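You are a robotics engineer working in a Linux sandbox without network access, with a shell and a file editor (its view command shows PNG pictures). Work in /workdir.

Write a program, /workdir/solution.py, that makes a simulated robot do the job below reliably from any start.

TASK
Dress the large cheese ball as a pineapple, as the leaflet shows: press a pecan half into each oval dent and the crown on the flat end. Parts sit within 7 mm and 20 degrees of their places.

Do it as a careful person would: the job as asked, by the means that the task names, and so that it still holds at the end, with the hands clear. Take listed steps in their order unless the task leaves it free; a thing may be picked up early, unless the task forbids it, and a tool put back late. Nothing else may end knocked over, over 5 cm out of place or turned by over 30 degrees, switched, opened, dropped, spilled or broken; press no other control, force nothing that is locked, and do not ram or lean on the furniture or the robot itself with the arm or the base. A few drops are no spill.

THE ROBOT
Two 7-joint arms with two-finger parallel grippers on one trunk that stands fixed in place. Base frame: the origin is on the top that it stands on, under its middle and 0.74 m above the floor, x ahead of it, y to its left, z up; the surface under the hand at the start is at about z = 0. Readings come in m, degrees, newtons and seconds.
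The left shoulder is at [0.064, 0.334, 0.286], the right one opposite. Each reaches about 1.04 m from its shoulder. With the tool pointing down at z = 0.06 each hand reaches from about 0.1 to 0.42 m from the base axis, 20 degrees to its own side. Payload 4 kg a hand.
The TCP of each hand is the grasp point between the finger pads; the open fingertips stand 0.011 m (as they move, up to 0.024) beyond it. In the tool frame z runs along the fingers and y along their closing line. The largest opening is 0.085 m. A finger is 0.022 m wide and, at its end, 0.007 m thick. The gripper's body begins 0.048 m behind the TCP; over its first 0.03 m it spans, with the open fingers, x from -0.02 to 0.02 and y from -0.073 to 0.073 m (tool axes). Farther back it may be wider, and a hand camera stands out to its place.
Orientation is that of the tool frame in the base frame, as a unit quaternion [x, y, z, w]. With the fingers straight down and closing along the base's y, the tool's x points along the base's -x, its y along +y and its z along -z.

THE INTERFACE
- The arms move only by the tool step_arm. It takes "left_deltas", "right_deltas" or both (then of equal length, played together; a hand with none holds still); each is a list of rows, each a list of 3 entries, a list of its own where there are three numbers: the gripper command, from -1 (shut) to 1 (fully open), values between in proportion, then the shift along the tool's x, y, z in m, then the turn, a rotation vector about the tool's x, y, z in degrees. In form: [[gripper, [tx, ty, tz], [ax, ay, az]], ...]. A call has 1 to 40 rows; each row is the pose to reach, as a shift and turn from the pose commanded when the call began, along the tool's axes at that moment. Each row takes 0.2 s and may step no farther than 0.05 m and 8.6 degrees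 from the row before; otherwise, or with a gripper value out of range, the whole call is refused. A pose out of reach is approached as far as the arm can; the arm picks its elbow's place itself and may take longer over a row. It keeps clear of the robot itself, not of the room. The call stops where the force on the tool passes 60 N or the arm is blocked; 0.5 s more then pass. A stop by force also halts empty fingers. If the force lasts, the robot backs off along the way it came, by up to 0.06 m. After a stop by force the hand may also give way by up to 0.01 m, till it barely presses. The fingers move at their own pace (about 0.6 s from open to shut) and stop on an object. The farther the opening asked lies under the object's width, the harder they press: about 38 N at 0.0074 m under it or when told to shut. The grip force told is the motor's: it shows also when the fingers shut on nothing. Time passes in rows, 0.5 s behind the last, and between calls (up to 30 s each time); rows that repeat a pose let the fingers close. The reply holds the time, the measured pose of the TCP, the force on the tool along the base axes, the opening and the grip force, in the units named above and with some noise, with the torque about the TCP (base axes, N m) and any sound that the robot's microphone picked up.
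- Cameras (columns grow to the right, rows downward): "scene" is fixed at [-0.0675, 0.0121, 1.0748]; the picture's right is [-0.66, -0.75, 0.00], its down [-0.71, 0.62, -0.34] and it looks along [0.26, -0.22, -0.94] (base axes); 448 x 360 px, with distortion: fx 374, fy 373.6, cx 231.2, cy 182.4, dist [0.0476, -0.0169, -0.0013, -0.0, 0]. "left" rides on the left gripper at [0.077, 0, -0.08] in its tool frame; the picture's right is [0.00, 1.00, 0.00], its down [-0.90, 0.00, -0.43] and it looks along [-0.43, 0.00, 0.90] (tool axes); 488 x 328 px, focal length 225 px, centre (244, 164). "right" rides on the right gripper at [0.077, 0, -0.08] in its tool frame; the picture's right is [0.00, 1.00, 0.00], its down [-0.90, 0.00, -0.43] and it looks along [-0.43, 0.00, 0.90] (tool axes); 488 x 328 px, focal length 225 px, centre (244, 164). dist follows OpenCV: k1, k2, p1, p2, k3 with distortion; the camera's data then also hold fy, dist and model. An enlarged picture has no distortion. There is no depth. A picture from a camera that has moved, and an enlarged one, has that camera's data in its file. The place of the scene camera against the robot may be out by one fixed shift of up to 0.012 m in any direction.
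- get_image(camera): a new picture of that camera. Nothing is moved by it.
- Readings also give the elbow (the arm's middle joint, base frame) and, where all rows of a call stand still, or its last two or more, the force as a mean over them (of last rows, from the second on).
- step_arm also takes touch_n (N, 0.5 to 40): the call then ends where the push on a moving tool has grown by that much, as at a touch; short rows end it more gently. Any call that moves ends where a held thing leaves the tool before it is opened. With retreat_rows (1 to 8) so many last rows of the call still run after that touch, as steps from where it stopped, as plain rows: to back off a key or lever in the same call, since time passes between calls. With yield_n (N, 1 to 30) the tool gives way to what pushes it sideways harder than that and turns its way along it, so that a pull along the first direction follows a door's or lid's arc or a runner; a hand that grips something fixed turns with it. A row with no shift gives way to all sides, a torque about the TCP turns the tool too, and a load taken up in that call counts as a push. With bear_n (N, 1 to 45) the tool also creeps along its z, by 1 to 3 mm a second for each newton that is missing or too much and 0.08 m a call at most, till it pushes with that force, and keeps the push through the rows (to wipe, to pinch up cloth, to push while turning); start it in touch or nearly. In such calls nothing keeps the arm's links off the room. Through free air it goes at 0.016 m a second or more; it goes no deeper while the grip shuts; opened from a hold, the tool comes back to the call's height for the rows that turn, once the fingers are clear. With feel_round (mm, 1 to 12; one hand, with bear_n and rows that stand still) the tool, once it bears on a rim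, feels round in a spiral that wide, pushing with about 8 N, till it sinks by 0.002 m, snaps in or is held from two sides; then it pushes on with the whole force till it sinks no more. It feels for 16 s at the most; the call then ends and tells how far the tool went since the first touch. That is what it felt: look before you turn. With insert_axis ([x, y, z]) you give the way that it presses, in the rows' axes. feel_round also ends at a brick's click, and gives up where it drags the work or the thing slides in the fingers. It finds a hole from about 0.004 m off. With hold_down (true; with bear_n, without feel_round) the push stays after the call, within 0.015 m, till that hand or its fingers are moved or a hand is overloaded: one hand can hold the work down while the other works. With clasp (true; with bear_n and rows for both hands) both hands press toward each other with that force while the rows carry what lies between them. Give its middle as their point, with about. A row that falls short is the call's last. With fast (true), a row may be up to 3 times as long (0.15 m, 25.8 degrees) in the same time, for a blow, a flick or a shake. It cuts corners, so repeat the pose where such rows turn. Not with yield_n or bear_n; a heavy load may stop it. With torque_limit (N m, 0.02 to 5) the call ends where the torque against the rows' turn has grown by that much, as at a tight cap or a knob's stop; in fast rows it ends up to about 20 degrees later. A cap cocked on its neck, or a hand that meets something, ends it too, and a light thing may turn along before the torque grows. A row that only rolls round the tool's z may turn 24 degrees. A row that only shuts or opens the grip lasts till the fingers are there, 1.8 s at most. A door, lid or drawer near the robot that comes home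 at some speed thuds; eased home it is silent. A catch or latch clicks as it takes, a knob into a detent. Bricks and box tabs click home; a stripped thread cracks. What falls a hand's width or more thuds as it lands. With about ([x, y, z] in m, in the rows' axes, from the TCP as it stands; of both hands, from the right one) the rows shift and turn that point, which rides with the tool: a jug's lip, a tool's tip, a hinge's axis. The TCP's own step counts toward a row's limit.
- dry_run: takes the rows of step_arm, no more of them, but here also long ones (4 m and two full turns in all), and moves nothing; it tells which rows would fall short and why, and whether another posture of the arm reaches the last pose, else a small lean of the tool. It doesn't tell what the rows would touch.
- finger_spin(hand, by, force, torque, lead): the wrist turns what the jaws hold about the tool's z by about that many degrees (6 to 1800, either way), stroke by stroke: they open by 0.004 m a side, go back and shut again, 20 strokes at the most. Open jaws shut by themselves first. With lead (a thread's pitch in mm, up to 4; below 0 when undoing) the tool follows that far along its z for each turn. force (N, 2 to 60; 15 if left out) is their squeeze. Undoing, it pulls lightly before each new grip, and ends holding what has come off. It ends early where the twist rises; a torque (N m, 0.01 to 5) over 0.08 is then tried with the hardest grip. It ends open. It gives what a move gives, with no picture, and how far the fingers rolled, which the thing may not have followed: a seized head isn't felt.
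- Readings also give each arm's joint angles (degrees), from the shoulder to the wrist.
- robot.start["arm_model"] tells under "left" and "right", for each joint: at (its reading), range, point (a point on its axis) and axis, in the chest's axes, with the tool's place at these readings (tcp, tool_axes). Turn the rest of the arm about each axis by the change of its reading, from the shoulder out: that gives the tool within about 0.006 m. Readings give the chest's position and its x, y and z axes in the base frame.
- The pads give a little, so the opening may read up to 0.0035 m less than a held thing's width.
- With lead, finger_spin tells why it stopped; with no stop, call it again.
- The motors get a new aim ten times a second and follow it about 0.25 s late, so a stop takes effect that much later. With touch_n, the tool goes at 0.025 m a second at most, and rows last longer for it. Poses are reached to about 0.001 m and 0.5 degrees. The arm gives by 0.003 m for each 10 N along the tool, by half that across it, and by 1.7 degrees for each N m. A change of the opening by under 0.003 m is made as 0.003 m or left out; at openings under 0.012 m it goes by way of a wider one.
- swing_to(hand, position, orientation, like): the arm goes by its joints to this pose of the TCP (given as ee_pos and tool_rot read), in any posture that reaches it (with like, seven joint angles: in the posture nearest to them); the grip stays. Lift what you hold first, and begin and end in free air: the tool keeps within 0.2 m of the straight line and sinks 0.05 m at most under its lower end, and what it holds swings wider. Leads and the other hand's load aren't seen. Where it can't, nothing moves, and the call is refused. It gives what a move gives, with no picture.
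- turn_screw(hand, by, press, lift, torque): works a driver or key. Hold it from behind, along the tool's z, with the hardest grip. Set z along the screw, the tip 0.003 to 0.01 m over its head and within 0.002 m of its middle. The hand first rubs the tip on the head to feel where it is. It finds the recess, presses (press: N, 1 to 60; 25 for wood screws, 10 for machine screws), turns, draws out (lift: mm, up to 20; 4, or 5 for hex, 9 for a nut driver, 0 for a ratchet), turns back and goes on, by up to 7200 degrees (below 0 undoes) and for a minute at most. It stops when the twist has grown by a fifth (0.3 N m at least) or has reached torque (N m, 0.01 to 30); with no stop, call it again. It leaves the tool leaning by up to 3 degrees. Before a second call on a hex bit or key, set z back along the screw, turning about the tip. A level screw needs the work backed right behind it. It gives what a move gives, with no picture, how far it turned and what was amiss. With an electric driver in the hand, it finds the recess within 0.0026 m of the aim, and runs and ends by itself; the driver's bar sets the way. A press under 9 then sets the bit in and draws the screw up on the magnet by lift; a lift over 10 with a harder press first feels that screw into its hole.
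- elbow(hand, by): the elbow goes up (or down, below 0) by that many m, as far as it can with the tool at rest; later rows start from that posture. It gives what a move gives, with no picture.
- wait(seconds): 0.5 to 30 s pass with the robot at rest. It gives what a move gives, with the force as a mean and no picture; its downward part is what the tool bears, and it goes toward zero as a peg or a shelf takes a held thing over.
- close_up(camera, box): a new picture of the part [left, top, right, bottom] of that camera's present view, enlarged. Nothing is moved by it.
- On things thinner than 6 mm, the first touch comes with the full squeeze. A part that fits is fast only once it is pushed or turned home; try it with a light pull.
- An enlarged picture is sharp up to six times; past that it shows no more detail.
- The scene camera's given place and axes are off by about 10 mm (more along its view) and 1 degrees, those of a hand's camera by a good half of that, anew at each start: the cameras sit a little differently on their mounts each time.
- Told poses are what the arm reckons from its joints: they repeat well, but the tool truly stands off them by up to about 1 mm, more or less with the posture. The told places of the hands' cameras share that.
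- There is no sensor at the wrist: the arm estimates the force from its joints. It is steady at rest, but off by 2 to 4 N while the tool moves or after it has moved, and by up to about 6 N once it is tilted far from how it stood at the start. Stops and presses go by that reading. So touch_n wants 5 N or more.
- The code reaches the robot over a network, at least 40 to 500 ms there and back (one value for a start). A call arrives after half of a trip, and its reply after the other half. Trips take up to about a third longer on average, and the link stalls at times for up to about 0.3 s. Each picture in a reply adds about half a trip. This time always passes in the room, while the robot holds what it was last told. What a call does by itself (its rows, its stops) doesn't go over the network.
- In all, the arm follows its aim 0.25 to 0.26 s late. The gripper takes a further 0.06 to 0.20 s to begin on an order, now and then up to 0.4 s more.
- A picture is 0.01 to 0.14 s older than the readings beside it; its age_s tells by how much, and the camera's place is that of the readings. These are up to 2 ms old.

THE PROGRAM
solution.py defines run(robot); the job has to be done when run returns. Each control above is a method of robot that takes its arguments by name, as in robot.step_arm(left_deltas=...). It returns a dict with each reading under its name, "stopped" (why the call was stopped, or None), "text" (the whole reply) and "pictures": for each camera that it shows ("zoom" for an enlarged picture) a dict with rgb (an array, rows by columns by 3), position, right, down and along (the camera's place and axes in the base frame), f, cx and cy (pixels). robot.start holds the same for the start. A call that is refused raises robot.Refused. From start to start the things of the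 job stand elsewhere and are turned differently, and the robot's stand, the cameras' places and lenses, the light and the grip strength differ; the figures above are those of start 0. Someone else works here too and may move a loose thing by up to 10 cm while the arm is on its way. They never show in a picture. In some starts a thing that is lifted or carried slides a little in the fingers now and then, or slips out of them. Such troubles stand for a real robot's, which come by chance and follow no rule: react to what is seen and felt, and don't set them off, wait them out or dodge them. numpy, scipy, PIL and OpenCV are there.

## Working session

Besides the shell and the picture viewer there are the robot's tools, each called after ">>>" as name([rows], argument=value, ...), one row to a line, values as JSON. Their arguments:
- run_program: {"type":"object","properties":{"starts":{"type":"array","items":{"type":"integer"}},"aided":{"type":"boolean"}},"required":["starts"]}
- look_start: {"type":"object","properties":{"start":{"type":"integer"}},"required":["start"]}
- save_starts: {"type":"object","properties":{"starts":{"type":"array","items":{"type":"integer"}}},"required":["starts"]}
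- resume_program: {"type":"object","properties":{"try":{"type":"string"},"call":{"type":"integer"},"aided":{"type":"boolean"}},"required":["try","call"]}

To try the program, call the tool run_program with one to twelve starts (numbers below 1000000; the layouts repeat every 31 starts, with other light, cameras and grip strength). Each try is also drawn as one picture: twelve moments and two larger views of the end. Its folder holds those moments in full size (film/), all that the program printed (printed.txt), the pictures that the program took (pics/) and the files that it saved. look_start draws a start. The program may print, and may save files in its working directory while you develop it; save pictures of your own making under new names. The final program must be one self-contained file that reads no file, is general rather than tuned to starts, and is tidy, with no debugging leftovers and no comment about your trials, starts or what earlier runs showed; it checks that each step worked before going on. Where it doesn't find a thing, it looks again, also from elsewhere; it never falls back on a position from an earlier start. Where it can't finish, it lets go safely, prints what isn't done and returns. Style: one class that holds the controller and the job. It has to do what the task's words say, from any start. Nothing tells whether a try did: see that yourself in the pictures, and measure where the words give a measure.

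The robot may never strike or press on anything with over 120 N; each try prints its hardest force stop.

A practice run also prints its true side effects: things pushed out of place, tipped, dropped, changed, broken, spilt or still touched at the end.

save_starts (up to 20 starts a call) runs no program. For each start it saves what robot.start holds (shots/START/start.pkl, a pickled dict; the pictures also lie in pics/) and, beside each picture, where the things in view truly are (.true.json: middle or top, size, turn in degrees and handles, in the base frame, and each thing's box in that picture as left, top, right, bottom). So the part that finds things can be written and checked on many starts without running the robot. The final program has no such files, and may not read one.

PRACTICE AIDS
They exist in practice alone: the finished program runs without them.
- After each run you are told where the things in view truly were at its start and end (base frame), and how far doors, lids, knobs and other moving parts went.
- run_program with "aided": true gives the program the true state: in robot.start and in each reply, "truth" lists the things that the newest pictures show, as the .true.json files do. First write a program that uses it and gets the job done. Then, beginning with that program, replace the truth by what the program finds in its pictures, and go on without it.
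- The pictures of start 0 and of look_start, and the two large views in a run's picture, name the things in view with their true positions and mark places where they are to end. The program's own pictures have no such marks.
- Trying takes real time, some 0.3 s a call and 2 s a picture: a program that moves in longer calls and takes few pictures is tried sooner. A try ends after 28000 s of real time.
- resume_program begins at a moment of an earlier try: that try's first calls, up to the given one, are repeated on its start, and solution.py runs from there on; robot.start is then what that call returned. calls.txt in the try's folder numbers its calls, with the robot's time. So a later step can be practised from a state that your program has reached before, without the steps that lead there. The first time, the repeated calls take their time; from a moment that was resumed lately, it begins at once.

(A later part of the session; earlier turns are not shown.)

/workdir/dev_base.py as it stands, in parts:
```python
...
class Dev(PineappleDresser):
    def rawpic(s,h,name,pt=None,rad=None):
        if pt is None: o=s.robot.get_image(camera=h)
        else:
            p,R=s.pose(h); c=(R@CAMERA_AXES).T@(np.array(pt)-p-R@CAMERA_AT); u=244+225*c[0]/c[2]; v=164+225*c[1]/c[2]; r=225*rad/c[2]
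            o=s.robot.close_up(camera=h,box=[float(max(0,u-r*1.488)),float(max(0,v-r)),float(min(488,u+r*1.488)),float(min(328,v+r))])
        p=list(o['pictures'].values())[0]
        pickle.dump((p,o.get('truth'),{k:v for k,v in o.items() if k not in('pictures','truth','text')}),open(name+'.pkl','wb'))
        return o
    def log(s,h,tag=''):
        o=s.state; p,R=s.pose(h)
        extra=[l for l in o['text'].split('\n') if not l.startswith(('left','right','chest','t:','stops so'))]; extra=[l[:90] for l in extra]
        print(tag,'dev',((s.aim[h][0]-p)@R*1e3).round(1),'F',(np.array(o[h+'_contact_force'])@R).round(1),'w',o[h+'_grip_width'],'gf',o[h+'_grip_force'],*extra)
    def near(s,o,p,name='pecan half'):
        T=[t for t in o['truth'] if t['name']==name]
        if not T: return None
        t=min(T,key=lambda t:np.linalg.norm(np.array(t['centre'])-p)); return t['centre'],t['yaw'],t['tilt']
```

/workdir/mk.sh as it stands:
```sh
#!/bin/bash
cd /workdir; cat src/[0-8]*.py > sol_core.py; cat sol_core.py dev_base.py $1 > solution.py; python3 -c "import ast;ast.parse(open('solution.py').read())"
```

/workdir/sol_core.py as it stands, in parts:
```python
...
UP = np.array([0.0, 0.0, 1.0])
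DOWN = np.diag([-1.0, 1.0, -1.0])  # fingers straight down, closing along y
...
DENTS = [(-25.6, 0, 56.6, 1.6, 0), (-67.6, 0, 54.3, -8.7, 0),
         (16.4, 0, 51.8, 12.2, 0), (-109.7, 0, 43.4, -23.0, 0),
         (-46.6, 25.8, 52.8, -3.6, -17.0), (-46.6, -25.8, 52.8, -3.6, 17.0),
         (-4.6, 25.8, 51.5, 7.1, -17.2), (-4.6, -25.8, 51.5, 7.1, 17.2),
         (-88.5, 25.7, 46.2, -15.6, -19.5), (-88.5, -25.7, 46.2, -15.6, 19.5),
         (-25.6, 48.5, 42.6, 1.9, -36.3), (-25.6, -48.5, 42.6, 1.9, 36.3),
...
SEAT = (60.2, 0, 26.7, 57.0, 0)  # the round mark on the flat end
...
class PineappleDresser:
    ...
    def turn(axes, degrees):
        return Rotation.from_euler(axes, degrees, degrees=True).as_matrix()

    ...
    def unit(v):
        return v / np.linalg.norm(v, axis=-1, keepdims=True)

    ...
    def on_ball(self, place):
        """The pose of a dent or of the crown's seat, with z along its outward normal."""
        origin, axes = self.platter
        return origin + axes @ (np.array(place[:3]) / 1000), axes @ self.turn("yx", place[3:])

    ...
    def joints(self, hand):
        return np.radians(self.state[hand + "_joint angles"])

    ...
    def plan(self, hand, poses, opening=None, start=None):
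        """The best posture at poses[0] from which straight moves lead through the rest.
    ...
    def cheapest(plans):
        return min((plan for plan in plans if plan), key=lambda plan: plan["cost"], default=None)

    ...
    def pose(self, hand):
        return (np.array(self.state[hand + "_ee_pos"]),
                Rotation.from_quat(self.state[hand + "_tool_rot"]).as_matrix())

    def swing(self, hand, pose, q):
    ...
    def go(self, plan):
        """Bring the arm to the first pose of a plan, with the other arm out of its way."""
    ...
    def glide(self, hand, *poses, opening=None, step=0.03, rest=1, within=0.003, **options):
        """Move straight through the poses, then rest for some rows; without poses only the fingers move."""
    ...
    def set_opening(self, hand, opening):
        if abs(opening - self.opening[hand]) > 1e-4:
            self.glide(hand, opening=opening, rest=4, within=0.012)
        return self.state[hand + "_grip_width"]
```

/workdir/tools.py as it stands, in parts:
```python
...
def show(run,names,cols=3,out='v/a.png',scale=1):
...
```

>>> run_program(starts=[0], aided=true)

```text
start 0: the program ran to its end; ended at 37 s after 26 calls; force stops 0; side effects: dress crown is still touched; picture: runs/018_start0/film.png
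truly, at the start (base frame, m): large cheese ball middle [0.361, -0.223, 0.029], turned -92.0 degrees; pecan half middle [0.399, -0.002, 0.005], turned -148.0 degrees; pecan half middle [0.337, -0.458, 0.013], turned 23.0 degrees; pecan half middle [0.371, 0.065, 0.009], turned -85.0 degrees; pecan half middle [0.166, -0.213, 0.005], turned -157.0 degrees; pecan half middle [0.448, 0.013, 0.005], turned 107.0 degrees; pecan half middle [0.503, -0.594, 0.005], turned -155.0 degrees; pecan half middle [0.415, 0.065, 0.005], turned 32.0 degrees; pecan half middle [0.504, -0.276, 0.005], turned -28.0 degrees; pecan half middle [0.359, 0.248, 0.005], turned 56.0 degrees; pecan half middle [0.5, -0.023, 0.005], turned 40.0 degrees; pecan half middle [0.188, -0.01, 0.005], turned 31.0 degrees; pecan half middle [0.37, -0.524, 0.013], turned -26.0 degrees; pineapple crown middle [0.498, -0.497, 0.05], turned 180.0 degrees; pecan board middle [0.344, -0.548, 0.004], turned -99.0 degrees; leaflet middle [0.636, -0.21, 0.133], turned -90.0 degrees
truly, at the end (base frame, m): large cheese ball middle [0.361, -0.223, 0.029], turned -92.0 degrees; pecan half middle [0.399, -0.002, 0.005], turned -148.0 degrees; pecan half middle [0.337, -0.458, 0.013], turned 23.0 degrees; pecan half middle [0.371, 0.065, 0.009], turned -85.0 degrees; pecan half middle [0.166, -0.213, 0.005], turned -157.0 degrees; pecan half middle [0.448, 0.013, 0.005], turned 107.0 degrees; pecan half middle [0.503, -0.594, 0.005], turned -155.0 degrees; pecan half middle [0.415, 0.065, 0.005], turned 32.0 degrees; pecan half middle [0.504, -0.276, 0.005], turned -28.0 degrees; pecan half middle [0.359, 0.248, 0.005], turned 56.0 degrees; pecan half middle [0.5, -0.023, 0.005], turned 40.0 degrees; pecan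 half middle [0.188, -0.01, 0.005], turned 31.0 degrees; pecan half middle [0.37, -0.524, 0.013], turned -26.0 degrees; pineapple crown middle [0.499, -0.496, 0.148], turned 179.0 degrees; pecan board middle [0.344, -0.548, 0.004], turned -99.0 degrees; leaflet middle [0.636, -0.21, 0.133], turned -90.0 degrees
[ 0.3586 -0.2832  0.0267] [-0.0337 -0.838   0.5446]
([0.498, -0.497, 0.05], 180.0, 0)
z 0.1 dev [-0.4  0.3 -0.3] F [ 1.2  0.3 -0.9] w 0.0853 gf 0.1
  w 0.064 dev [-0.3  0.2 -0.2] F [ 1.2  0.3 -0.9] w 0.0641 gf 0.1
  w 0.058 dev [-0.3  0.3 -0.2] F [ 1.2  0.3 -0.9] w 0.058 gf 0.1
  w 0.052 dev [-0.3  0.3 -0.2] F [ 1.2  0.3 -0.9] w 0.0518 gf 0.3
  w 0.046 dev [0.1 0.3 0.8] F [ 0.8 -0.7 -2.3] w 0.0468 gf 1.2
  w 0.040 dev [-0.2  0.3  2.1] F [ 1.2  1.  -5.4] w 0.0446 gf 17.7
([0.499, -0.497, 0.05], 180.0, 0)
z 0.085 dev [ 0.2 -0.  -0.1] F [-0.6 -0.5  0.8] w 0.0853 gf 0.0
  w 0.064 dev [ 0.3 -0.1 -0. ] F [-0.5 -0.5  0.7] w 0.0644 gf 0.1
  w 0.058 dev [ 0.3 -0.1 -0. ] F [-0.5 -0.6  0.7] w 0.0583 gf 0.0
  w 0.052 dev [ 0.3 -0.1  0. ] F [-0.5 -0.7  0.7] w 0.0526 gf 0.0
  w 0.046 dev [ 0.3 -0.1  0.1] F [-0.6 -0.6  0.6] w 0.0518 gf 21.5
([0.499, -0.496, 0.05], 180.0, 0)
z 0.062 dev [-0.7 -0.2  0.2] F [ 1.4  2.2 -0.4] w 0.0853 gf 0.0
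  w 0.064 dev [-0.6 -0.2  0.3] F [ 1.3  2.1 -0.3] w 0.0644 gf 0.1
  w 0.058 dev [-0.6 -0.2  0.3] F [ 1.3  2.2 -0.3] w 0.0583 gf 0.1
  w 0.052 dev [-0.6 -0.2  0.3] F [ 1.3  2.2 -0.6] w 0.0536 gf 2.3
  w 0.046 dev [-0.5 -0.1  0.5] F [ 1.7  2.1 -2.8] w 0.0536 gf 23.9
([0.499, -0.496, 0.05], 180.0, 0)
up dev [0.  0.3 0.6] F [1.  1.3 2.4] w 0.0536 gf 23.3
([0.499, -0.496, 0.148], 179.0, 0)
```

```bash
cd /workdir && python3 -c "
from tools import *
show(18,['a','g100','g85','g62','b','s'],3)"; cat runs/018*/calls.txt | tail -5
```

```text
22 35.1 s step_arm
23 35.3 s get_image
24 37.0 s step_arm
25 37.1 s get_image
26 37.3 s get_image
```

View /workdir/v/a.png

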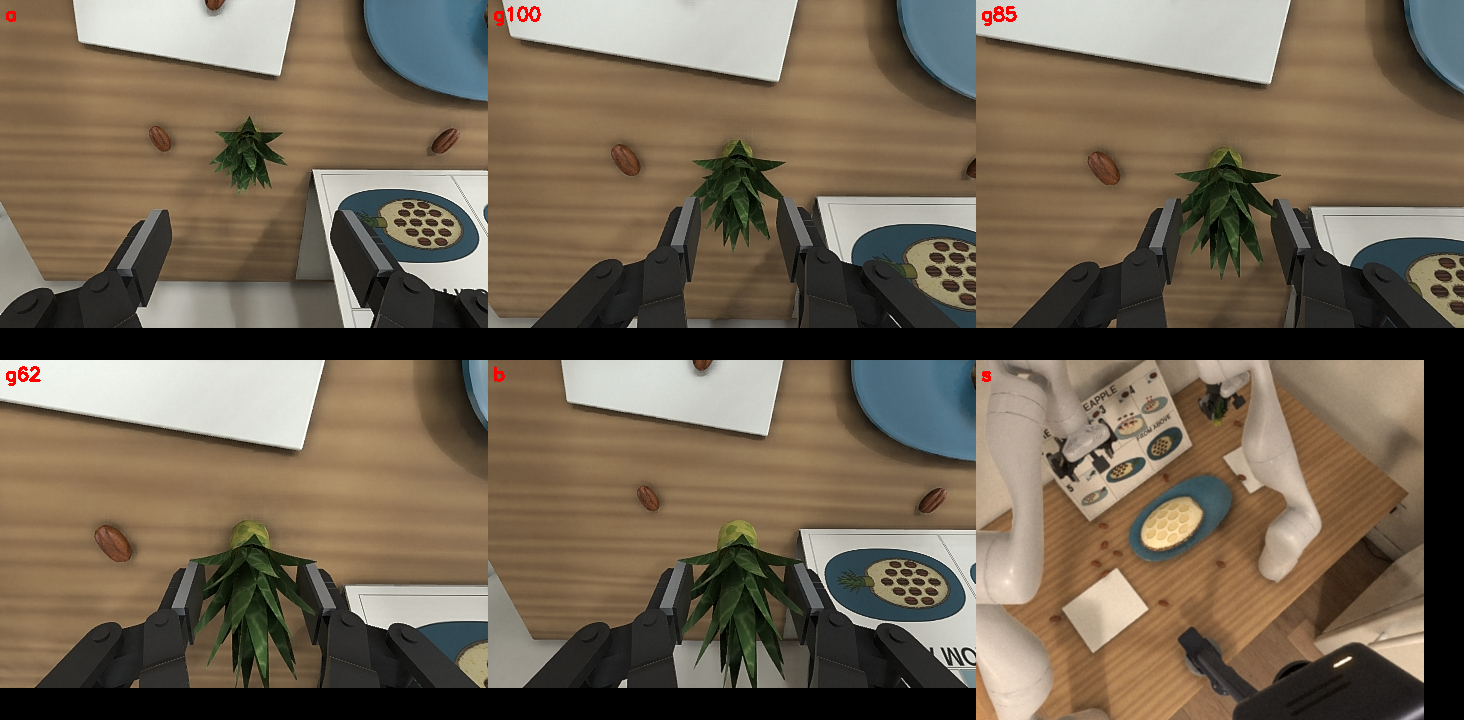

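```bash
cd /workdir && cat > dev2.py <<'EOF'
def run(robot):
    d=Dev(robot); h='right'
    d.leaflet=(np.array([.544,-.21,0]),np.eye(3)); d.platter=(np.array([.361,-.223,0]),d.turn('z',-92.3))
    c,Rd=d.on_ball(SEAT); n=Rd[:,2]; d.opening[h]=.046
    z=-n; x=d.unit(UP-z*(UP@z)); R=np.c_[x,np.cross(z,x),z]
    pl=d.plan(h,[(c+n*.16,R),(c+n*.06,R)]); d.go(pl)
    o=d.rawpic(h,'a'); print(d.near(o,c,'pineapple crown'),c+n*(.16-.012))
    d.glide(h,(c+n*.066,R),rest=3); d.log(h,'above')
    def depth(): return round(((d.pose(h)[0]-c)@n-.062)*1e3,1)
    k=0
    for F in (5,9,13,17,22,28):
        while k<40:
            k+=1
            d.glide(h,(c+n*(.064-.001*k),R),rest=4,within=.03); d.log(h,f'  push {k} {depth()}')
            if np.array(d.state[h+'_contact_force'])@n>F: break
        o=d.rawpic(h,f'p{F}'); print(F,d.near(o,c,'pineapple crown'),c+n*.05,d.near(o,c,'large cheese ball'))
        for b in (.063,.065,.067):
            d.glide(h,(c+n*b,R),rest=4,within=.03); d.log(h,f'  pull {b} {depth()}')
        o=d.rawpic(h,f'q{F}'); print(F,d.near(o,c,'pineapple crown'))
        if np.array(d.state[h+'_contact_force'])@n<-3.5: break
    d.glide(h,(c+n*.062,R),rest=4,within=.03)
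    d.set_opening(h,.08)
    d.glide(h,(c+n*.15,R),within=.02)
    o=d.rawpic(h,'e'); print(d.near(o,c,'pineapple crown'),c+n*.05,d.near(o,c,'large cheese ball'))
EOF
./mk.sh dev2.py
```

```text
(no output)
```

>>> resume_program(try="018_start0", call=24, aided=true)

```text
start 0: the program ran to its end; ended at 146 s after 77 calls; force stops 0; side effects: none; picture: runs/019_start0/film.png
truly, at the start (base frame, m): large cheese ball middle [0.361, -0.223, 0.029], turned -92.0 degrees; pecan half middle [0.399, -0.002, 0.005], turned -148.0 degrees; pecan half middle [0.337, -0.458, 0.013], turned 23.0 degrees; pecan half middle [0.371, 0.065, 0.009], turned -85.0 degrees; pecan half middle [0.166, -0.213, 0.005], turned -157.0 degrees; pecan half middle [0.448, 0.013, 0.005], turned 107.0 degrees; pecan half middle [0.503, -0.594, 0.005], turned -155.0 degrees; pecan half middle [0.415, 0.065, 0.005], turned 32.0 degrees; pecan half middle [0.504, -0.276, 0.005], turned -28.0 degrees; pecan half middle [0.359, 0.248, 0.005], turned 56.0 degrees; pecan half middle [0.5, -0.023, 0.005], turned 40.0 degrees; pecan half middle [0.188, -0.01, 0.005], turned 31.0 degrees; pecan half middle [0.37, -0.524, 0.013], turned -26.0 degrees; pineapple crown middle [0.498, -0.497, 0.05], turned 180.0 degrees; pecan board middle [0.344, -0.548, 0.004], turned -99.0 degrees; leaflet middle [0.636, -0.21, 0.133], turned -90.0 degrees
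truly, at the end (base frame, m): large cheese ball middle [0.362, -0.203, 0.029], turned -91.0 degrees; pecan half middle [0.399, -0.002, 0.005], turned -148.0 degrees; pecan half middle [0.337, -0.458, 0.013], turned 23.0 degrees; pecan half middle [0.371, 0.065, 0.009], turned -85.0 degrees; pecan half middle [0.166, -0.213, 0.005], turned -157.0 degrees; pecan half middle [0.448, 0.013, 0.005], turned 107.0 degrees; pecan half middle [0.503, -0.594, 0.005], turned -155.0 degrees; pecan half middle [0.415, 0.065, 0.005], turned 32.0 degrees; pecan half middle [0.504, -0.276, 0.005], turned -28.0 degrees; pecan half middle [0.359, 0.248, 0.005], turned 56.0 degrees; pecan half middle [0.127, -0.407, 0.005], turned -128.0 degrees; pecan half middle [0.5, -0.023, 0.005], turned 40.0 degrees; pecan half middle [0.188, -0.01, 0.005], turned 31.0 degrees; pineapple crown middle [0.358, -0.338, 0.032], turned 67.0 degrees; pecan board middle [0.344, -0.548, 0.004], turned -99.0 degrees; leaflet middle [0.636, -0.21, 0.133], turned -90.0 degrees
.8] w 0.0536 gf 23.4
  push 19 -10.8 dev [ 0.1 -0.8  6.2] F [  3.9  -0.2 -16.7] w 0.0533 gf 23.6
  push 20 -11.9 dev [ 0.1 -0.9  6.1] F [  5.   -1.3 -17.1] w 0.0533 gf 23.4
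  push 21 -12.8 dev [-0.1 -1.3  6.2] F [  4.1  -0.1 -15.1] w 0.0533 gf 23.1
  push 22 -13.6 dev [ 0.1 -1.4  6.4] F [  5.2  -1.4 -16.7] w 0.0533 gf 23.0
  push 23 -15.1 dev [-0.2 -1.3  5.9] F [  3.5  -0.6 -15.5] w 0.0533 gf 23.0
  push 24 -15.9 dev [ 0.4 -1.2  6.1] F [  3.5  -0.6 -15.2] w 0.0533 gf 23.4
  push 25 -17.2 dev [-0.1 -1.   5.8] F [  4.2  -0.6 -15.2] w 0.0533 gf 22.9
  push 26 -18.1 dev [-0.3 -1.3  5.9] F [  4.   -1.1 -16.4] w 0.0533 gf 22.8
  push 27 -19.2 dev [-0.2 -1.   5.8] F [  3.7  -0.2 -15.2] w 0.0533 gf 22.8
  push 28 -20.0 dev [-0.2 -1.   6. ] F [  5.   -0.9 -15. ] w 0.0533 gf 22.3
  push 29 -20.9 dev [-0.1 -1.1  6.1] F [  5.9  -1.2 -16.4] w 0.0533 gf 22.8
  push 30 -20.9 dev [-0.1 -1.2  7.1] F [  5.8  -1.8 -17.7] w 0.0533 gf 23.0
  push 31 -21.2 dev [-0.6 -1.2  7.8] F [  7.2  -0.3 -18.6] w 0.0533 gf 22.9
  push 32 -22.7 dev [-1.7 -1.4  7.3] F [  7.3  -1.6 -18.5] w 0.0533 gf 22.9
  push 33 -22.9 dev [-1.8 -1.4  8.1] F [  9.6  -1.  -21.3] w 0.0533 gf 23.1
  push 34 -25.6 dev [-1.9 -1.2  6.4] F [  6.9   0.3 -16. ] w 0.0533 gf 22.8
  push 35 -27.1 dev [-2.4 -1.9  5.9] F [  6.3   0.3 -15.9] w 0.0533 gf 22.4
  push 36 -27.6 dev [-0.7 -1.3  6.4] F [  6.    0.1 -15. ] w 0.0533 gf 22.6
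  push 37 -27.7 dev [-0.8 -1.3  7.3] F [  7.   -0.3 -18.4] w 0.0533 gf 23.4
  push 38 -28.0 dev [-0.8 -1.3  8. ] F [  7.   -0.5 -18.4] w 0.0533 gf 23.3
  push 39 -29.0 dev [-1.3 -1.8  8. ] F [  9.   -1.6 -21.7] w 0.0533 gf 22.0
  push 40 -29.0 dev [-1.4 -1.8  8.9] F [  8.7   0.4 -22.6] w 0.0533 gf 22.8
22 ([0.359, -0.305, 0.05], 87.0, 60) [ 0.3569 -0.3251  0.0539] ([0.362, -0.203, 0.029], -91.0, 0)
  pull 0.063 0.8 dev [-0.   0.7 -0.2] F [ 1.8 -0.6 -0.7] w 0.0533 gf 22.6
  pull 0.065 2.5 dev [ 0.  -0.3 -0.5] F [ 0.6 -1.5 -0.8] w 0.0533 gf 22.5
  pull 0.067 4.9 dev [-0.2 -0.1 -0.1] F [ 1.6 -1.2 -2. ] w 0.0533 gf 22.6
22 ([0.356, -0.334, 0.067], 87.0, 60)
28 ([0.356, -0.334, 0.067], 87.0, 60) [ 0.3569 -0.3251  0.0539] ([0.362, -0.203, 0.029], -91.0, 0)
  pull 0.063 1.2 dev [0.2 0.3 0.2] F [ 3.3 -2.2 -2.1] w 0.0533 gf 21.9
  pull 0.065 3.0 dev [0.1 0.3 0. ] F [ 3.2 -1.1 -1.9] w 0.0533 gf 22.2
  pull 0.067 4.6 dev [ 0.2  0.2 -0.4] F [ 2.7 -1.3 -0.3] w 0.0533 gf 22.4
28 ([0.356, -0.334, 0.067], 87.0, 60)
([0.358, -0.338, 0.032], 67.0, 78) [ 0.3569 -0.3251  0.0539] ([0.362, -0.203, 0.029], -91.0, 0)
```

```bash
cd /workdir && head -42 runs/019*/printed.txt; python3 -c "
from tools import *
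show(19,['a','p5','p9','p13','p22','e'],3)"
```

```text
([0.354, -0.407, 0.107], 87.0, 57) [ 0.3536 -0.4072  0.1073]
above dev [ 0.5  0.1 -0.1] F [ 3.9 -1.  -0.1] w 0.0536 gf 23.4
  push 1 1.1 dev [-0.2  0.2  0.1] F [ 1.5 -1.9 -1.8] w 0.0536 gf 22.7
  push 2 -0.3 dev [ 0.2 -0.5 -0.3] F [ 2.1  0.3 -3. ] w 0.0536 gf 24.0
  push 3 -0.8 dev [-0.2  0.4  0.2] F [ 1.5 -1.3 -1.7] w 0.0536 gf 23.4
  push 4 -1.6 dev [ 0.7 -0.4  0.4] F [ 0.1 -1.1 -4.6] w 0.0536 gf 23.4
  push 5 -1.6 dev [ 0.7 -0.3  1.4] F [-0.6 -1.  -5.3] w 0.0536 gf 23.3
5 ([0.357, -0.324, 0.052], 87.0, 60) [ 0.3569 -0.3251  0.0539] ([0.361, -0.223, 0.029], -92.0, 0)
  pull 0.063 0.6 dev [-0.1 -0.1 -0.4] F [ 1.  -1.  -0.2] w 0.0536 gf 23.2
  pull 0.065 2.6 dev [-0.3  0.  -0.4] F [ 2.  -2.6  0.6] w 0.0536 gf 23.2
  pull 0.067 5.0 dev [-0.1 -0.2 -0. ] F [ 2.  -2.2 -0.2] w 0.0536 gf 23.4
5 ([0.357, -0.329, 0.056], 87.0, 60)
  push 6 -1.6 dev [0.  0.2 2.4] F [ 1.8 -0.5 -6.3] w 0.0536 gf 23.8
  push 7 -1.6 dev [0.  0.1 3.4] F [ 3.1  0.3 -9.7] w 0.0536 gf 23.4
9 ([0.357, -0.323, 0.053], 87.0, 60) [ 0.3569 -0.3251  0.0539] ([0.361, -0.223, 0.029], -92.0, 0)
  pull 0.063 1.1 dev [-0.3  0.6  0.1] F [ 1.3 -0.5 -0.9] w 0.0536 gf 23.3
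  pull 0.065 3.2 dev [-0.1 -0.   0.2] F [ 2.2 -0.1 -1.2] w 0.0536 gf 23.5
  pull 0.067 4.7 dev [-0.1 -0.3 -0.3] F [ 2.4 -2.  -1.6] w 0.0536 gf 23.5
9 ([0.357, -0.329, 0.056], 87.0, 60)
  push 8 -2.1 dev [-0.2 -0.1  3.9] F [  3.3  -1.9 -10.6] w 0.0536 gf 23.6
  push 9 -2.7 dev [ 0.  -0.6  4.3] F [  4.1  -2.  -12.6] w 0.0536 gf 24.2
  push 10 -3.5 dev [ 0.3 -0.7  4.5] F [  3.7  -1.4 -12.7] w 0.0536 gf 24.0
  push 11 -3.9 dev [ 0.3 -0.7  5.1] F [  3.9  -0.5 -13.2] w 0.0536 gf 23.4
13 ([0.358, -0.322, 0.053], 87.0, 60) [ 0.3569 -0.3251  0.0539] ([0.361, -0.222, 0.029], -92.0, 0)
  pull 0.063 1.3 dev [0.1 0.4 0.3] F [ 0.7 -1.  -0.9] w 0.0536 gf 23.6
  pull 0.065 2.9 dev [-0.1  0.4 -0.1] F [ 2.3 -0.3 -2.1] w 0.0536 gf 23.1
  pull 0.067 4.6 dev [-0.  -0.1 -0.4] F [ 1.9 -2.3 -2. ] w 0.0536 gf 23.6
13 ([0.357, -0.33, 0.058], 87.0, 60)
  push 12 -4.8 dev [-0.4  0.1  5.2] F [  5.8  -2.2 -13.9] w 0.0536 gf 24.5
  push 13 -5.1 dev [-0.5 -0.1  5.9] F [  5.2  -2.8 -14.1] w 0.0536 gf 23.7
  push 14 -5.1 dev [-0.5 -0.2  6.9] F [  6.7  -2.  -17.2] w 0.0536 gf 23.9
17 ([0.357, -0.322, 0.054], 87.0, 60) [ 0.3569 -0.3251  0.0539] ([0.361, -0.221, 0.029], -92.0, 0)
  pull 0.063 0.4 dev [-0.  -0.3 -0.6] F [ 1.6 -2.1  0.2] w 0.0536 gf 23.3
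  pull 0.065 2.9 dev [ 0.2 -0.5 -0.1] F [ 1.8  0.3 -2.4] w 0.0536 gf 23.2
  pull 0.067 5.1 dev [-0.1 -0.1  0.1] F [ 2.2 -1.2 -2. ] w 0.0536 gf 22.7
17 ([0.357, -0.33, 0.059], 87.0, 60)
  push 15 -6.8 dev [ 0.1 -0.8  6.2] F [  4.8  -1.3 -17.2] w 0.0536 gf 23.6
  push 16 -7.5 dev [ 0.1 -0.9  6.5] F [  4.7  -1.5 -17.4] w 0.0536 gf 23.5
  push 17 -8.7 dev [ 0.1 -0.6  6.3] F [  4.2  -0.3 -17.2] w 0.0536 gf 24.0
  push 18 -9.6 dev [ 0.4 -1.   6.4] F [  4.8  -1.4 -17.8] w 0.0536 gf 23.4
  push 19 -10.8 dev [ 0.1 -0.8  6.2] F [  3.9  -0.2 -16.7] w 0.0533 gf 23.6
  push 20 -11.9 dev [ 0.1 -0.9  6.1] F [  5.   -1.3 -17.1] w 0.0533 gf 23.4
```

View /workdir/v/a.png

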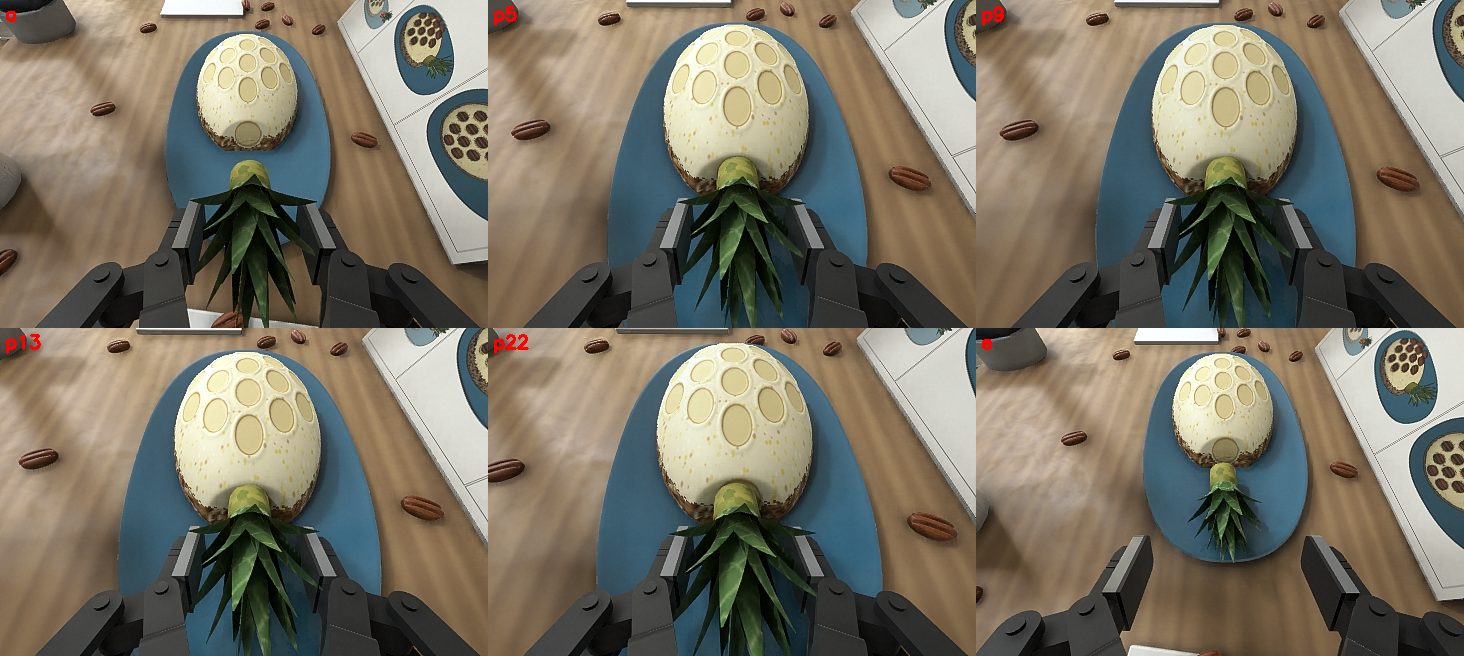

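```bash
cd /workdir && cat > dev2.py <<'EOF'
def run(robot):
    d=Dev(robot); h='right'
    d.leaflet=(np.array([.544,-.21,0]),np.eye(3)); d.platter=(np.array([.361,-.223,0]),d.turn('z',-92.3))
    c,Rd=d.on_ball((60.2,0,26.7,60,0)); n=Rd[:,2]; d.opening[h]=.046
    z=-n; x=d.unit(UP-z*(UP@z)); R=np.c_[x,np.cross(z,x),z]
    pl=d.plan(h,[(c+n*.16,R),(c+n*.06,R)]); d.go(pl)
    o=d.rawpic(h,'a'); print(d.near(o,c,'pineapple crown'),c+n*(.16-.012))
    d.glide(h,(c+n*.066,R),rest=3); d.log(h,'above')
    def depth(): return round(((d.pose(h)[0]-c)@n-.062)*1e3,1)
    k=0
    for F in (11,):
        while k<40:
            k+=1
            d.glide(h,(c+n*(.064-.001*k),R),rest=4,within=.03); d.log(h,f'  push {k} {depth()}')
            if np.array(d.state[h+'_contact_force'])@n>F: break
        d.state=robot.wait(seconds=3); d.log(h,'wait')
        o=d.rawpic(h,f'p{F}'); print(F,d.near(o,c,'pineapple crown'),c+n*.05,d.near(o,c,'large cheese ball'))
    d.set_opening(h,.075); d.log(h,'open')
    o=d.rawpic(h,'o'); print(d.near(o,c,'pineapple crown'),c+n*.05,d.near(o,c,'large cheese ball'))
    d.glide(h,(c+n*.15,R),within=.02)
    o=d.rawpic(h,'e'); print(d.near(o,c,'pineapple crown'),c+n*.05,d.near(o,c,'large cheese ball'))
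EOF
./mk.sh dev2.py
```

```text
(no output)
```

>>> resume_program(try="018_start0", call=24, aided=true)

```text
start 0: the program ran to its end; ended at 63 s after 16 calls; force stops 0; side effects: none; picture: runs/020_start0/film.png
truly, at the start (base frame, m): large cheese ball middle [0.361, -0.223, 0.029], turned -92.0 degrees; pecan half middle [0.399, -0.002, 0.005], turned -148.0 degrees; pecan half middle [0.337, -0.458, 0.013], turned 23.0 degrees; pecan half middle [0.371, 0.065, 0.009], turned -85.0 degrees; pecan half middle [0.166, -0.213, 0.005], turned -157.0 degrees; pecan half middle [0.448, 0.013, 0.005], turned 107.0 degrees; pecan half middle [0.503, -0.594, 0.005], turned -155.0 degrees; pecan half middle [0.415, 0.065, 0.005], turned 32.0 degrees; pecan half middle [0.504, -0.276, 0.005], turned -28.0 degrees; pecan half middle [0.359, 0.248, 0.005], turned 56.0 degrees; pecan half middle [0.5, -0.023, 0.005], turned 40.0 degrees; pecan half middle [0.188, -0.01, 0.005], turned 31.0 degrees; pecan half middle [0.37, -0.524, 0.013], turned -26.0 degrees; pineapple crown middle [0.498, -0.497, 0.05], turned 180.0 degrees; pecan board middle [0.344, -0.548, 0.004], turned -99.0 degrees; leaflet middle [0.636, -0.21, 0.133], turned -90.0 degrees
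truly, at the end (base frame, m): large cheese ball middle [0.361, -0.223, 0.029], turned -92.0 degrees; pecan half middle [0.399, -0.002, 0.005], turned -148.0 degrees; pecan half middle [0.337, -0.458, 0.013], turned 23.0 degrees; pecan half middle [0.371, 0.065, 0.009], turned -85.0 degrees; pecan half middle [0.166, -0.213, 0.005], turned -157.0 degrees; pecan half middle [0.448, 0.013, 0.005], turned 107.0 degrees; pecan half middle [0.503, -0.594, 0.005], turned -155.0 degrees; pecan half middle [0.415, 0.065, 0.005], turned 32.0 degrees; pecan half middle [0.504, -0.276, 0.005], turned -28.0 degrees; pecan half middle [0.359, 0.248, 0.005], turned 56.0 degrees; pecan half middle [0.5, -0.023, 0.005], turned 40.0 degrees; pecan half middle [0.188, -0.01, 0.005], turned 31.0 degrees; pineapple crown middle [0.358, -0.325, 0.05], turned 87.0 degrees; pecan board middle [0.344, -0.548, 0.004], turned -99.0 degrees; leaflet middle [0.636, -0.21, 0.133], turned -90.0 degrees; pecan board middle [0.287, 0.124, 0.004], turned -92.0 degrees
([0.354, -0.411, 0.1], 87.0, 60) [ 0.3534 -0.4112  0.1007]
above dev [ 0.2  0.2 -0.2] F [ 2.9 -0.9 -0.4] w 0.0536 gf 23.4
  push 1 1.1 dev [-0.1 -0.2  0.1] F [ 1.2 -1.9 -0.7] w 0.0536 gf 22.7
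  push 2 1.0 dev [ 0.  -0.2  1. ] F [ 1.3 -1.9 -0.6] w 0.0536 gf 23.6
  push 3 -1.0 dev [ 0.1 -0.   0. ] F [ 0.5 -2.1 -0.9] w 0.0536 gf 23.4
  push 4 -1.5 dev [0.  0.1 0.5] F [-1.2 -1.9 -3.3] w 0.0536 gf 23.1
  push 5 -1.4 dev [0.1 0.1 1.6] F [ 0.9 -2.2 -5.8] w 0.0536 gf 23.7
  push 6 -1.4 dev [ 0.2 -0.1  2.6] F [ 0.1 -3.3 -7.4] w 0.0536 gf 23.3
  push 7 -1.5 dev [ 0.2 -0.3  3.5] F [  1.6  -3.1 -11. ] w 0.0536 gf 24.1
wait dev [ 0.1 -0.6  3. ] F [ 1.5 -2.7 -9.9] w 0.0536 gf 23.6
11 ([0.358, -0.325, 0.05], 87.0, 60) [ 0.3568 -0.3264  0.0517] ([0.361, -0.223, 0.029], -92.0, 0)
open dev [ 0.2 -0.6  2.9] F [ 1.1 -1.9 -1.9] w 0.0749 gf 0.1
([0.358, -0.325, 0.05], 87.0, 60) [ 0.3568 -0.3264  0.0517] ([0.361, -0.223, 0.029], -92.0, 0)
([0.358, -0.325, 0.05], 87.0, 60) [ 0.3568 -0.3264  0.0517] ([0.361, -0.223, 0.029], -92.0, 0)
```

```bash
cd /workdir && tail -3 runs/020*/calls.txt; cat > dev2.py <<'EOF'
def run(robot):
    d=Dev(robot); h='right'
    d.leaflet=(np.array([.544,-.21,0]),np.eye(3)); d.platter=(np.array([.361,-.223,0]),d.turn('z',-92.3))
    c,Rd=d.on_ball((60.2,0,26.7,60,0)); n=Rd[:,2]; d.opening[h]=.075
    z=-n; x=d.unit(UP-z*(UP@z)); R=np.c_[x,np.cross(z,x),z]
    def depth(): return round(((d.pose(h)[0]-c)@n-.062)*1e3,1)
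    pl=d.plan(h,[(c+n*.15,R),(c+n*.06,R)]); d.go(pl)
    for j,push in enumerate((2.5,1.5,.7,0,-1)):
        d.glide(h,(c+n*.0605,R),rest=3); d.set_opening(h,.046); d.log(h,'regrip')
        for b in (.062,.0635,.065,.067):
            d.glide(h,(c+n*b,R),rest=3,within=.03); d.log(h,f'  pull {b} {depth()}')
            o=d.rawpic(h,'t'); print('    ',d.near(o,c,'pineapple crown'))
        d.glide(h,(c+n*.1,R),rest=3)
        d.glide(h,(c+n*.064,R),rest=1)
        d.glide(h,(c+n*(.0605-push/1000),R),rest=2,step=.002,within=.03); d.log(h,f'push {push} {depth()}')
        d.set_opening(h,.075); d.log(h,'open')
        d.glide(h,(c+n*.15,R),within=.02)
        o=d.rawpic(h,f'e{j}'); t=d.near(o,c,'pineapple crown'); print(t,c+n*.05,d.near(o,c,'large cheese ball'))
        if t[2]>70: break
EOF
./mk.sh dev2.py
```

```text
38 60.7 s get_image
39 62.4 s step_arm
40 62.5 s get_image
```

>>> resume_program(try="020_start0", call=40, aided=true)

```text
start 0: the program ran to its end; ended at 101 s after 33 calls; force stops 0; side effects: none; picture: runs/021_start0/film.png
truly, at the start (base frame, m): large cheese ball middle [0.361, -0.223, 0.029], turned -92.0 degrees; pecan half middle [0.399, -0.002, 0.005], turned -148.0 degrees; pecan half middle [0.337, -0.458, 0.013], turned 23.0 degrees; pecan half middle [0.371, 0.065, 0.009], turned -85.0 degrees; pecan half middle [0.166, -0.213, 0.005], turned -157.0 degrees; pecan half middle [0.448, 0.013, 0.005], turned 107.0 degrees; pecan half middle [0.503, -0.594, 0.005], turned -155.0 degrees; pecan half middle [0.415, 0.065, 0.005], turned 32.0 degrees; pecan half middle [0.504, -0.276, 0.005], turned -28.0 degrees; pecan half middle [0.359, 0.248, 0.005], turned 56.0 degrees; pecan half middle [0.5,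 -0.023, 0.005], turned 40.0 degrees; pecan half middle [0.188, -0.01, 0.005], turned 31.0 degrees; pecan half middle [0.37, -0.524, 0.013], turned -26.0 degrees; pineapple crown middle [0.498, -0.497, 0.05], turned 180.0 degrees; pecan board middle [0.344, -0.548, 0.004], turned -99.0 degrees; leaflet middle [0.636, -0.21, 0.133], turned -90.0 degrees
truly, at the end (base frame, m): large cheese ball middle [0.361, -0.222, 0.029], turned -92.0 degrees; pecan half middle [0.399, -0.002, 0.005], turned -148.0 degrees; pecan half middle [0.337, -0.458, 0.013], turned 23.0 degrees; pecan half middle [0.371, 0.065, 0.009], turned -85.0 degrees; pecan half middle [0.166, -0.213, 0.005], turned -157.0 degrees; pecan half middle [0.448, 0.013, 0.005], turned 107.0 degrees; pecan half middle [0.503, -0.594, 0.005], turned -155.0 degrees; pecan half middle [0.415, 0.065, 0.005], turned 32.0 degrees; pecan half middle [0.504, -0.276, 0.005], turned -28.0 degrees; pecan half middle [0.359, 0.248, 0.005], turned 56.0 degrees; pecan half middle [0.5, -0.023, 0.005], turned 40.0 degrees; pecan half middle [0.188, -0.01, 0.005], turned 31.0 degrees; pineapple crown middle [0.356, -0.345, 0.036], turned -88.0 degrees; pecan board middle [0.344, -0.548, 0.004], turned -99.0 degrees; leaflet middle [0.636, -0.21, 0.133], turned -90.0 degrees; pecan board middle [0.287, 0.124, 0.004], turned -92.0 degrees
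regrip dev [ 0.4 -0.   0.1] F [ 1.4 -2.5 -2. ] w 0.0536 gf 25.7
  pull 0.062 0.3 dev [0.1 0.2 0.3] F [ 2.1 -1.7 -1.5] w 0.0536 gf 25.5
     ([0.357, -0.326, 0.051], 86.0, 60)
  pull 0.0635 1.4 dev [-0.4  0.5 -0.1] F [ 1.  -1.  -1.4] w 0.0536 gf 25.9
     ([0.356, -0.327, 0.052], 86.0, 60)
  pull 0.065 3.3 dev [-0.3  0.2  0.3] F [ 1.4 -0.7 -1.4] w 0.0536 gf 26.6
     ([0.357, -0.329, 0.053], 86.0, 60)
  pull 0.067 4.9 dev [-0.4 -0.1 -0.1] F [ 0.5 -1.  -1. ] w 0.0536 gf 26.3
     ([0.357, -0.33, 0.054], 86.0, 60)
push 2.5 -1.6 dev [ 0.3 -0.4  2.4] F [  1.9  -1.5 -10. ] w 0.0536 gf 25.8
open dev [ 0.3 -0.4  2.4] F [ 2.3 -1.4 -3.2] w 0.0749 gf 0.0
([0.357, -0.325, 0.05], 87.0, 60) [ 0.3568 -0.3264  0.0517] ([0.361, -0.222, 0.029], -92.0, 0)
regrip dev [-0.2 -0.2 -0.1] F [ 1.4 -0.  -2.4] w 0.0536 gf 26.1
  pull 0.062 0.3 dev [-0.2 -0.3  0.3] F [ 0.8 -2.  -1.2] w 0.0536 gf 26.0
     ([0.357, -0.326, 0.051], 87.0, 60)
  pull 0.0635 1.8 dev [-0.2 -0.2  0.3] F [ 1.5 -1.4 -1.6] w 0.0536 gf 25.8
     ([0.357, -0.328, 0.052], 87.0, 60)
  pull 0.065 2.5 dev [ 0.4  0.3 -0.5] F [ 1.2 -1.7 -1.5] w 0.0536 gf 25.6
     ([0.357, -0.328, 0.052], 87.0, 60)
  pull 0.067 4.5 dev [-0.  -0.1 -0.5] F [ 0.6 -0.7 -1.6] w 0.0536 gf 26.2
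     ([0.357, -0.33, 0.053], 87.0, 60)
push 1.5 -1.5 dev [0.3 0.1 1.5] F [ 2.1 -0.4 -4.4] w 0.0536 gf 26.2
open dev [-0.   0.1  0.4] F [ 2.2 -0.1 -2. ] w 0.0749 gf 0.0
([0.356, -0.345, 0.036], -88.0, 98) [ 0.3568 -0.3264  0.0517] ([0.361, -0.222, 0.029], -92.0, 0)
```

```bash
cd /workdir && cat > dev2.py <<'EOF'
def run(robot):
    d=Dev(robot); h='right'
    d.leaflet=(np.array([.544,-.21,0]),np.eye(3)); d.platter=(np.array([.361,-.223,0]),d.turn('z',-92.3))
    d.crown_axis=(np.array([.498,-.497,.02]),np.array([.498,-.497,.075]))
    pc=np.array([.503,-.594,0]); yaw=-155; di=10; zt=.003
    d.set_opening(h,.034)
    c,Rd=d.on_ball(DENTS[di]); n=Rd[:,2]
    opts=[]
    for f in (0,180):
        R=d.turn('z',yaw+f)@DOWN; R2=Rd@d.turn('z',f)@DOWN
        a=d.plan(h,[(pc+[0,0,.1],R),(pc+[0,0,.024+zt],R)]); b=d.plan(h,[(c+n*.08,R2),(c+n*.024,R2)],.018)
        if a and b: opts.append(dict(a,cost=a['cost']+b['cost'],R2=R2))
    pl=d.cheapest(opts); R2=pl['R2']; R=pl['poses'][0][1]
    d.go(pl)
    for z in (.001,.002,.003,.004,.005,.006,zt):
        d.set_opening(h,.028)
        d.glide(h,(pc+[0,0,.024+z],R),rest=2); d.set_opening(h,.015); d.log(h,f'soft {z} {d.pose(h)[0][2]}'); d.set_opening(h,.009); d.log(h,f'hard {z}')
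    d.glide(h,pl['poses'][0]); R=R2
    pl=d.plan(h,[(c+n*.08,R),(c+n*.024,R)])
    d.go(pl)
    def depth(): return round(((d.pose(h)[0]-c)@n-.024)*1e3,1)
    for j,push in enumerate((5,4,3,2.3,1.6,1)):
        d.glide(h,(c+n*(.024+zt+.002),R),rest=3); d.log(h,'above')
        d.glide(h,(c+n*(.024+zt-.001-push/1000),R),rest=2,step=.001,within=.03); d.log(h,f'push {push} {depth()}')
        d.set_opening(h,.024); d.log(h,f'open {depth()}')
        d.glide(h,(c+n*.06,R),within=.02)
        o=d.rawpic(h,f'e{j}',c,.03); t=d.near(o,c); print(t,c+n*.0045,d.near(o,c,'large cheese ball'))
        if np.linalg.norm(t[0]-c)>.01: break
        d.swing(h,(c+n*.05,R),d.joints(h))
        d.glide(h,(c+n*(.024+zt-.001),R),rest=2); d.set_opening(h,.009); d.log(h,'regrip'); d.glide(h,(c+n*.05,R))
EOF
./mk.sh dev2.py
```

```text
(no output)
```

>>> run_program(starts=[0], aided=true)

```text
start 0: the program ran to its end; ended at 69 s after 40 calls; force stops 0; side effects: none; picture: runs/022_start0/film.png
truly, at the start (base frame, m): large cheese ball middle [0.361, -0.223, 0.029], turned -92.0 degrees; pecan half middle [0.399, -0.002, 0.005], turned -148.0 degrees; pecan half middle [0.337, -0.458, 0.013], turned 23.0 degrees; pecan half middle [0.371, 0.065, 0.009], turned -85.0 degrees; pecan half middle [0.166, -0.213, 0.005], turned -157.0 degrees; pecan half middle [0.448, 0.013, 0.005], turned 107.0 degrees; pecan half middle [0.503, -0.594, 0.005], turned -155.0 degrees; pecan half middle [0.415, 0.065, 0.005], turned 32.0 degrees; pecan half middle [0.504, -0.276, 0.005], turned -28.0 degrees; pecan half middle [0.359, 0.248, 0.005], turned 56.0 degrees; pecan half middle [0.5, -0.023, 0.005], turned 40.0 degrees; pecan half middle [0.188, -0.01,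 0.005], turned 31.0 degrees; pecan half middle [0.37, -0.524, 0.013], turned -26.0 degrees; pineapple crown middle [0.498, -0.497, 0.05], turned 180.0 degrees; pecan board middle [0.344, -0.548, 0.004], turned -99.0 degrees; leaflet middle [0.636, -0.21, 0.133], turned -90.0 degrees
truly, at the end (base frame, m): large cheese ball middle [0.362, -0.223, 0.029], turned -92.0 degrees; pecan half middle [0.399, -0.002, 0.005], turned -148.0 degrees; pecan half middle [0.337, -0.458, 0.013], turned 23.0 degrees; pecan half middle [0.371, 0.065, 0.009], turned -85.0 degrees; pecan half middle [0.166, -0.213, 0.005], turned -157.0 degrees; pecan half middle [0.448, 0.013, 0.005], turned 107.0 degrees; pecan half middle [0.45, -0.2, 0.015], turned -83.0 degrees; pecan half middle [0.415, 0.065, 0.005], turned 32.0 degrees; pecan half middle [0.504, -0.276, 0.005], turned -28.0 degrees; pecan half middle [0.359, 0.248, 0.005], turned 56.0 degrees; pecan half middle [0.5, -0.023, 0.005], turned 40.0 degrees; pecan half middle [0.188, -0.01, 0.005], turned 31.0 degrees; pineapple crown middle [0.498, -0.497, 0.05], turned 180.0 degrees; leaflet middle [0.636, -0.21, 0.133], turned -90.0 degrees; pecan board middle [0.344, -0.548, 0.004], turned -99.0 degrees; pecan board middle [0.287, 0.124, 0.004], turned -92.0 degrees
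soft 0.001 0.025 dev [-0.2 -0.5 -0. ] F [ 0.   0.9 -0.6] w 0.0169 gf 5.4
hard 0.001 dev [-0.3 -0.6 -0. ] F [ 0.1  0.9 -0.4] w 0.0148 gf 21.7
soft 0.002 0.0261 dev [0.1 0.4 0.1] F [0.8 0.6 0.3] w 0.0155 gf 2.2
hard 0.002 dev [0.  0.4 0.1] F [0.8 0.6 0.2] w 0.0148 gf 20.8
soft 0.003 0.027 dev [-0.2 -0.5  0. ] F [0.9 1.3 1. ] w 0.0155 gf 2.0
hard 0.003 dev [-0.2 -0.5 -0.1] F [0.9 1.3 1.1] w 0.0148 gf 25.2
soft 0.004 0.0277 dev [-0.1 -0.6 -0.3] F [1.9 0.3 0.9] w 0.0155 gf 2.1
hard 0.004 dev [ 0.  -0.5 -0.3] F [2.  0.4 0.8] w 0.0148 gf 20.2
soft 0.005 0.0289 dev [-0.1 -0.4 -0.1] F [0.9 0.7 0.7] w 0.0155 gf 2.0
hard 0.005 dev [-0.1 -0.4  0. ] F [0.9 0.6 0.7] w 0.0148 gf 23.3
soft 0.006 0.0302 dev [-0.  -0.1  0.2] F [ 0.3 -0.4  0.5] w 0.0148 gf 0.6
hard 0.006 dev [0.4 1.  3.1] F [-0.3  0.7 -5.7] w 0.0079 gf 0.1
soft 0.003 0.027 dev [0.  0.2 0. ] F [-0.1  0.9 -0.4] w 0.0155 gf 1.9
hard 0.003 dev [0.  0.2 0. ] F [-0.   1.  -0.3] w 0.0148 gf 22.1
above dev [-0.2 -0.2 -0.1] F [ 0.2 -0.8  0.3] w 0.0148 gf 21.5
push 5 1.5 dev [0.1 0.3 4.5] F [ 0.6 -0.1 -9.3] w 0.0148 gf 22.3
open 1.2 dev [0.1 0.2 4.2] F [-0.3 -0.4 -0.8] w 0.0241 gf 0.1
([0.45, -0.2, 0.015], -83.0, 149) [ 0.4131 -0.1996  0.0462] ([0.362, -0.223, 0.029], -92.0, 0)
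```

```bash
cd /workdir; tail -12 runs/022*/calls.txt; cat > dev2.py <<'EOF'
def run(robot):
    d=Dev(robot); h='right'
    d.leaflet=(np.array([.544,-.21,0]),np.eye(3)); d.platter=(np.array([.361,-.223,0]),d.turn('z',-92.3))
    d.crown_axis=(np.array([.498,-.497,.02]),np.array([.498,-.497,.075]))
    di=10; zt=.003; d.opening[h]=.009
    c,Rd=d.on_ball(DENTS[di]); n=Rd[:,2]
    R=d.pose(h)[1]
    def depth(): return round(((d.pose(h)[0]-c)@n-.024)*1e3,1)
    d.log(h,f'start {depth()}')
    for j,push in enumerate((9,7.5,6,5,4)):
        d.glide(h,(c+n*(.024+zt+.002),R),rest=3); d.log(h,'above')
        d.glide(h,(c+n*(.024+zt-.001-push/1000),R),rest=1,step=.002,within=.03); d.log(h,f'push {push} {depth()}')
        d.set_opening(h,.024); d.log(h,f'open {depth()}')
        o=d.rawpic(h,f'o{j}',c,.03); print(d.near(o,c))
        d.glide(h,(c+n*.06,R),within=.02)
        o=d.rawpic(h,f'e{j}',c,.03); t=d.near(o,c); print(t,c+n*.0045,d.near(o,c,'large cheese ball'))
        if np.linalg.norm(t[0]-c)>.01: break
        d.swing(h,(c+n*.05,R),d.joints(h))
        d.glide(h,(c+n*(.024+zt-.001),R),rest=2); d.set_opening(h,.009); d.log(h,'regrip'); d.glide(h,(c+n*.05,R))
EOF
./mk.sh dev2.py
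```

```text
29 48.3 s step_arm
30 50.0 s step_arm
31 51.4 s step_arm
32 54.5 s swing_to
33 57.5 s swing_to
34 59.8 s swing_to
35 61.6 s swing_to
36 63.3 s step_arm
37 65.9 s step_arm
38 68.0 s step_arm
39 69.2 s step_arm
40 69.3 s close_up
```

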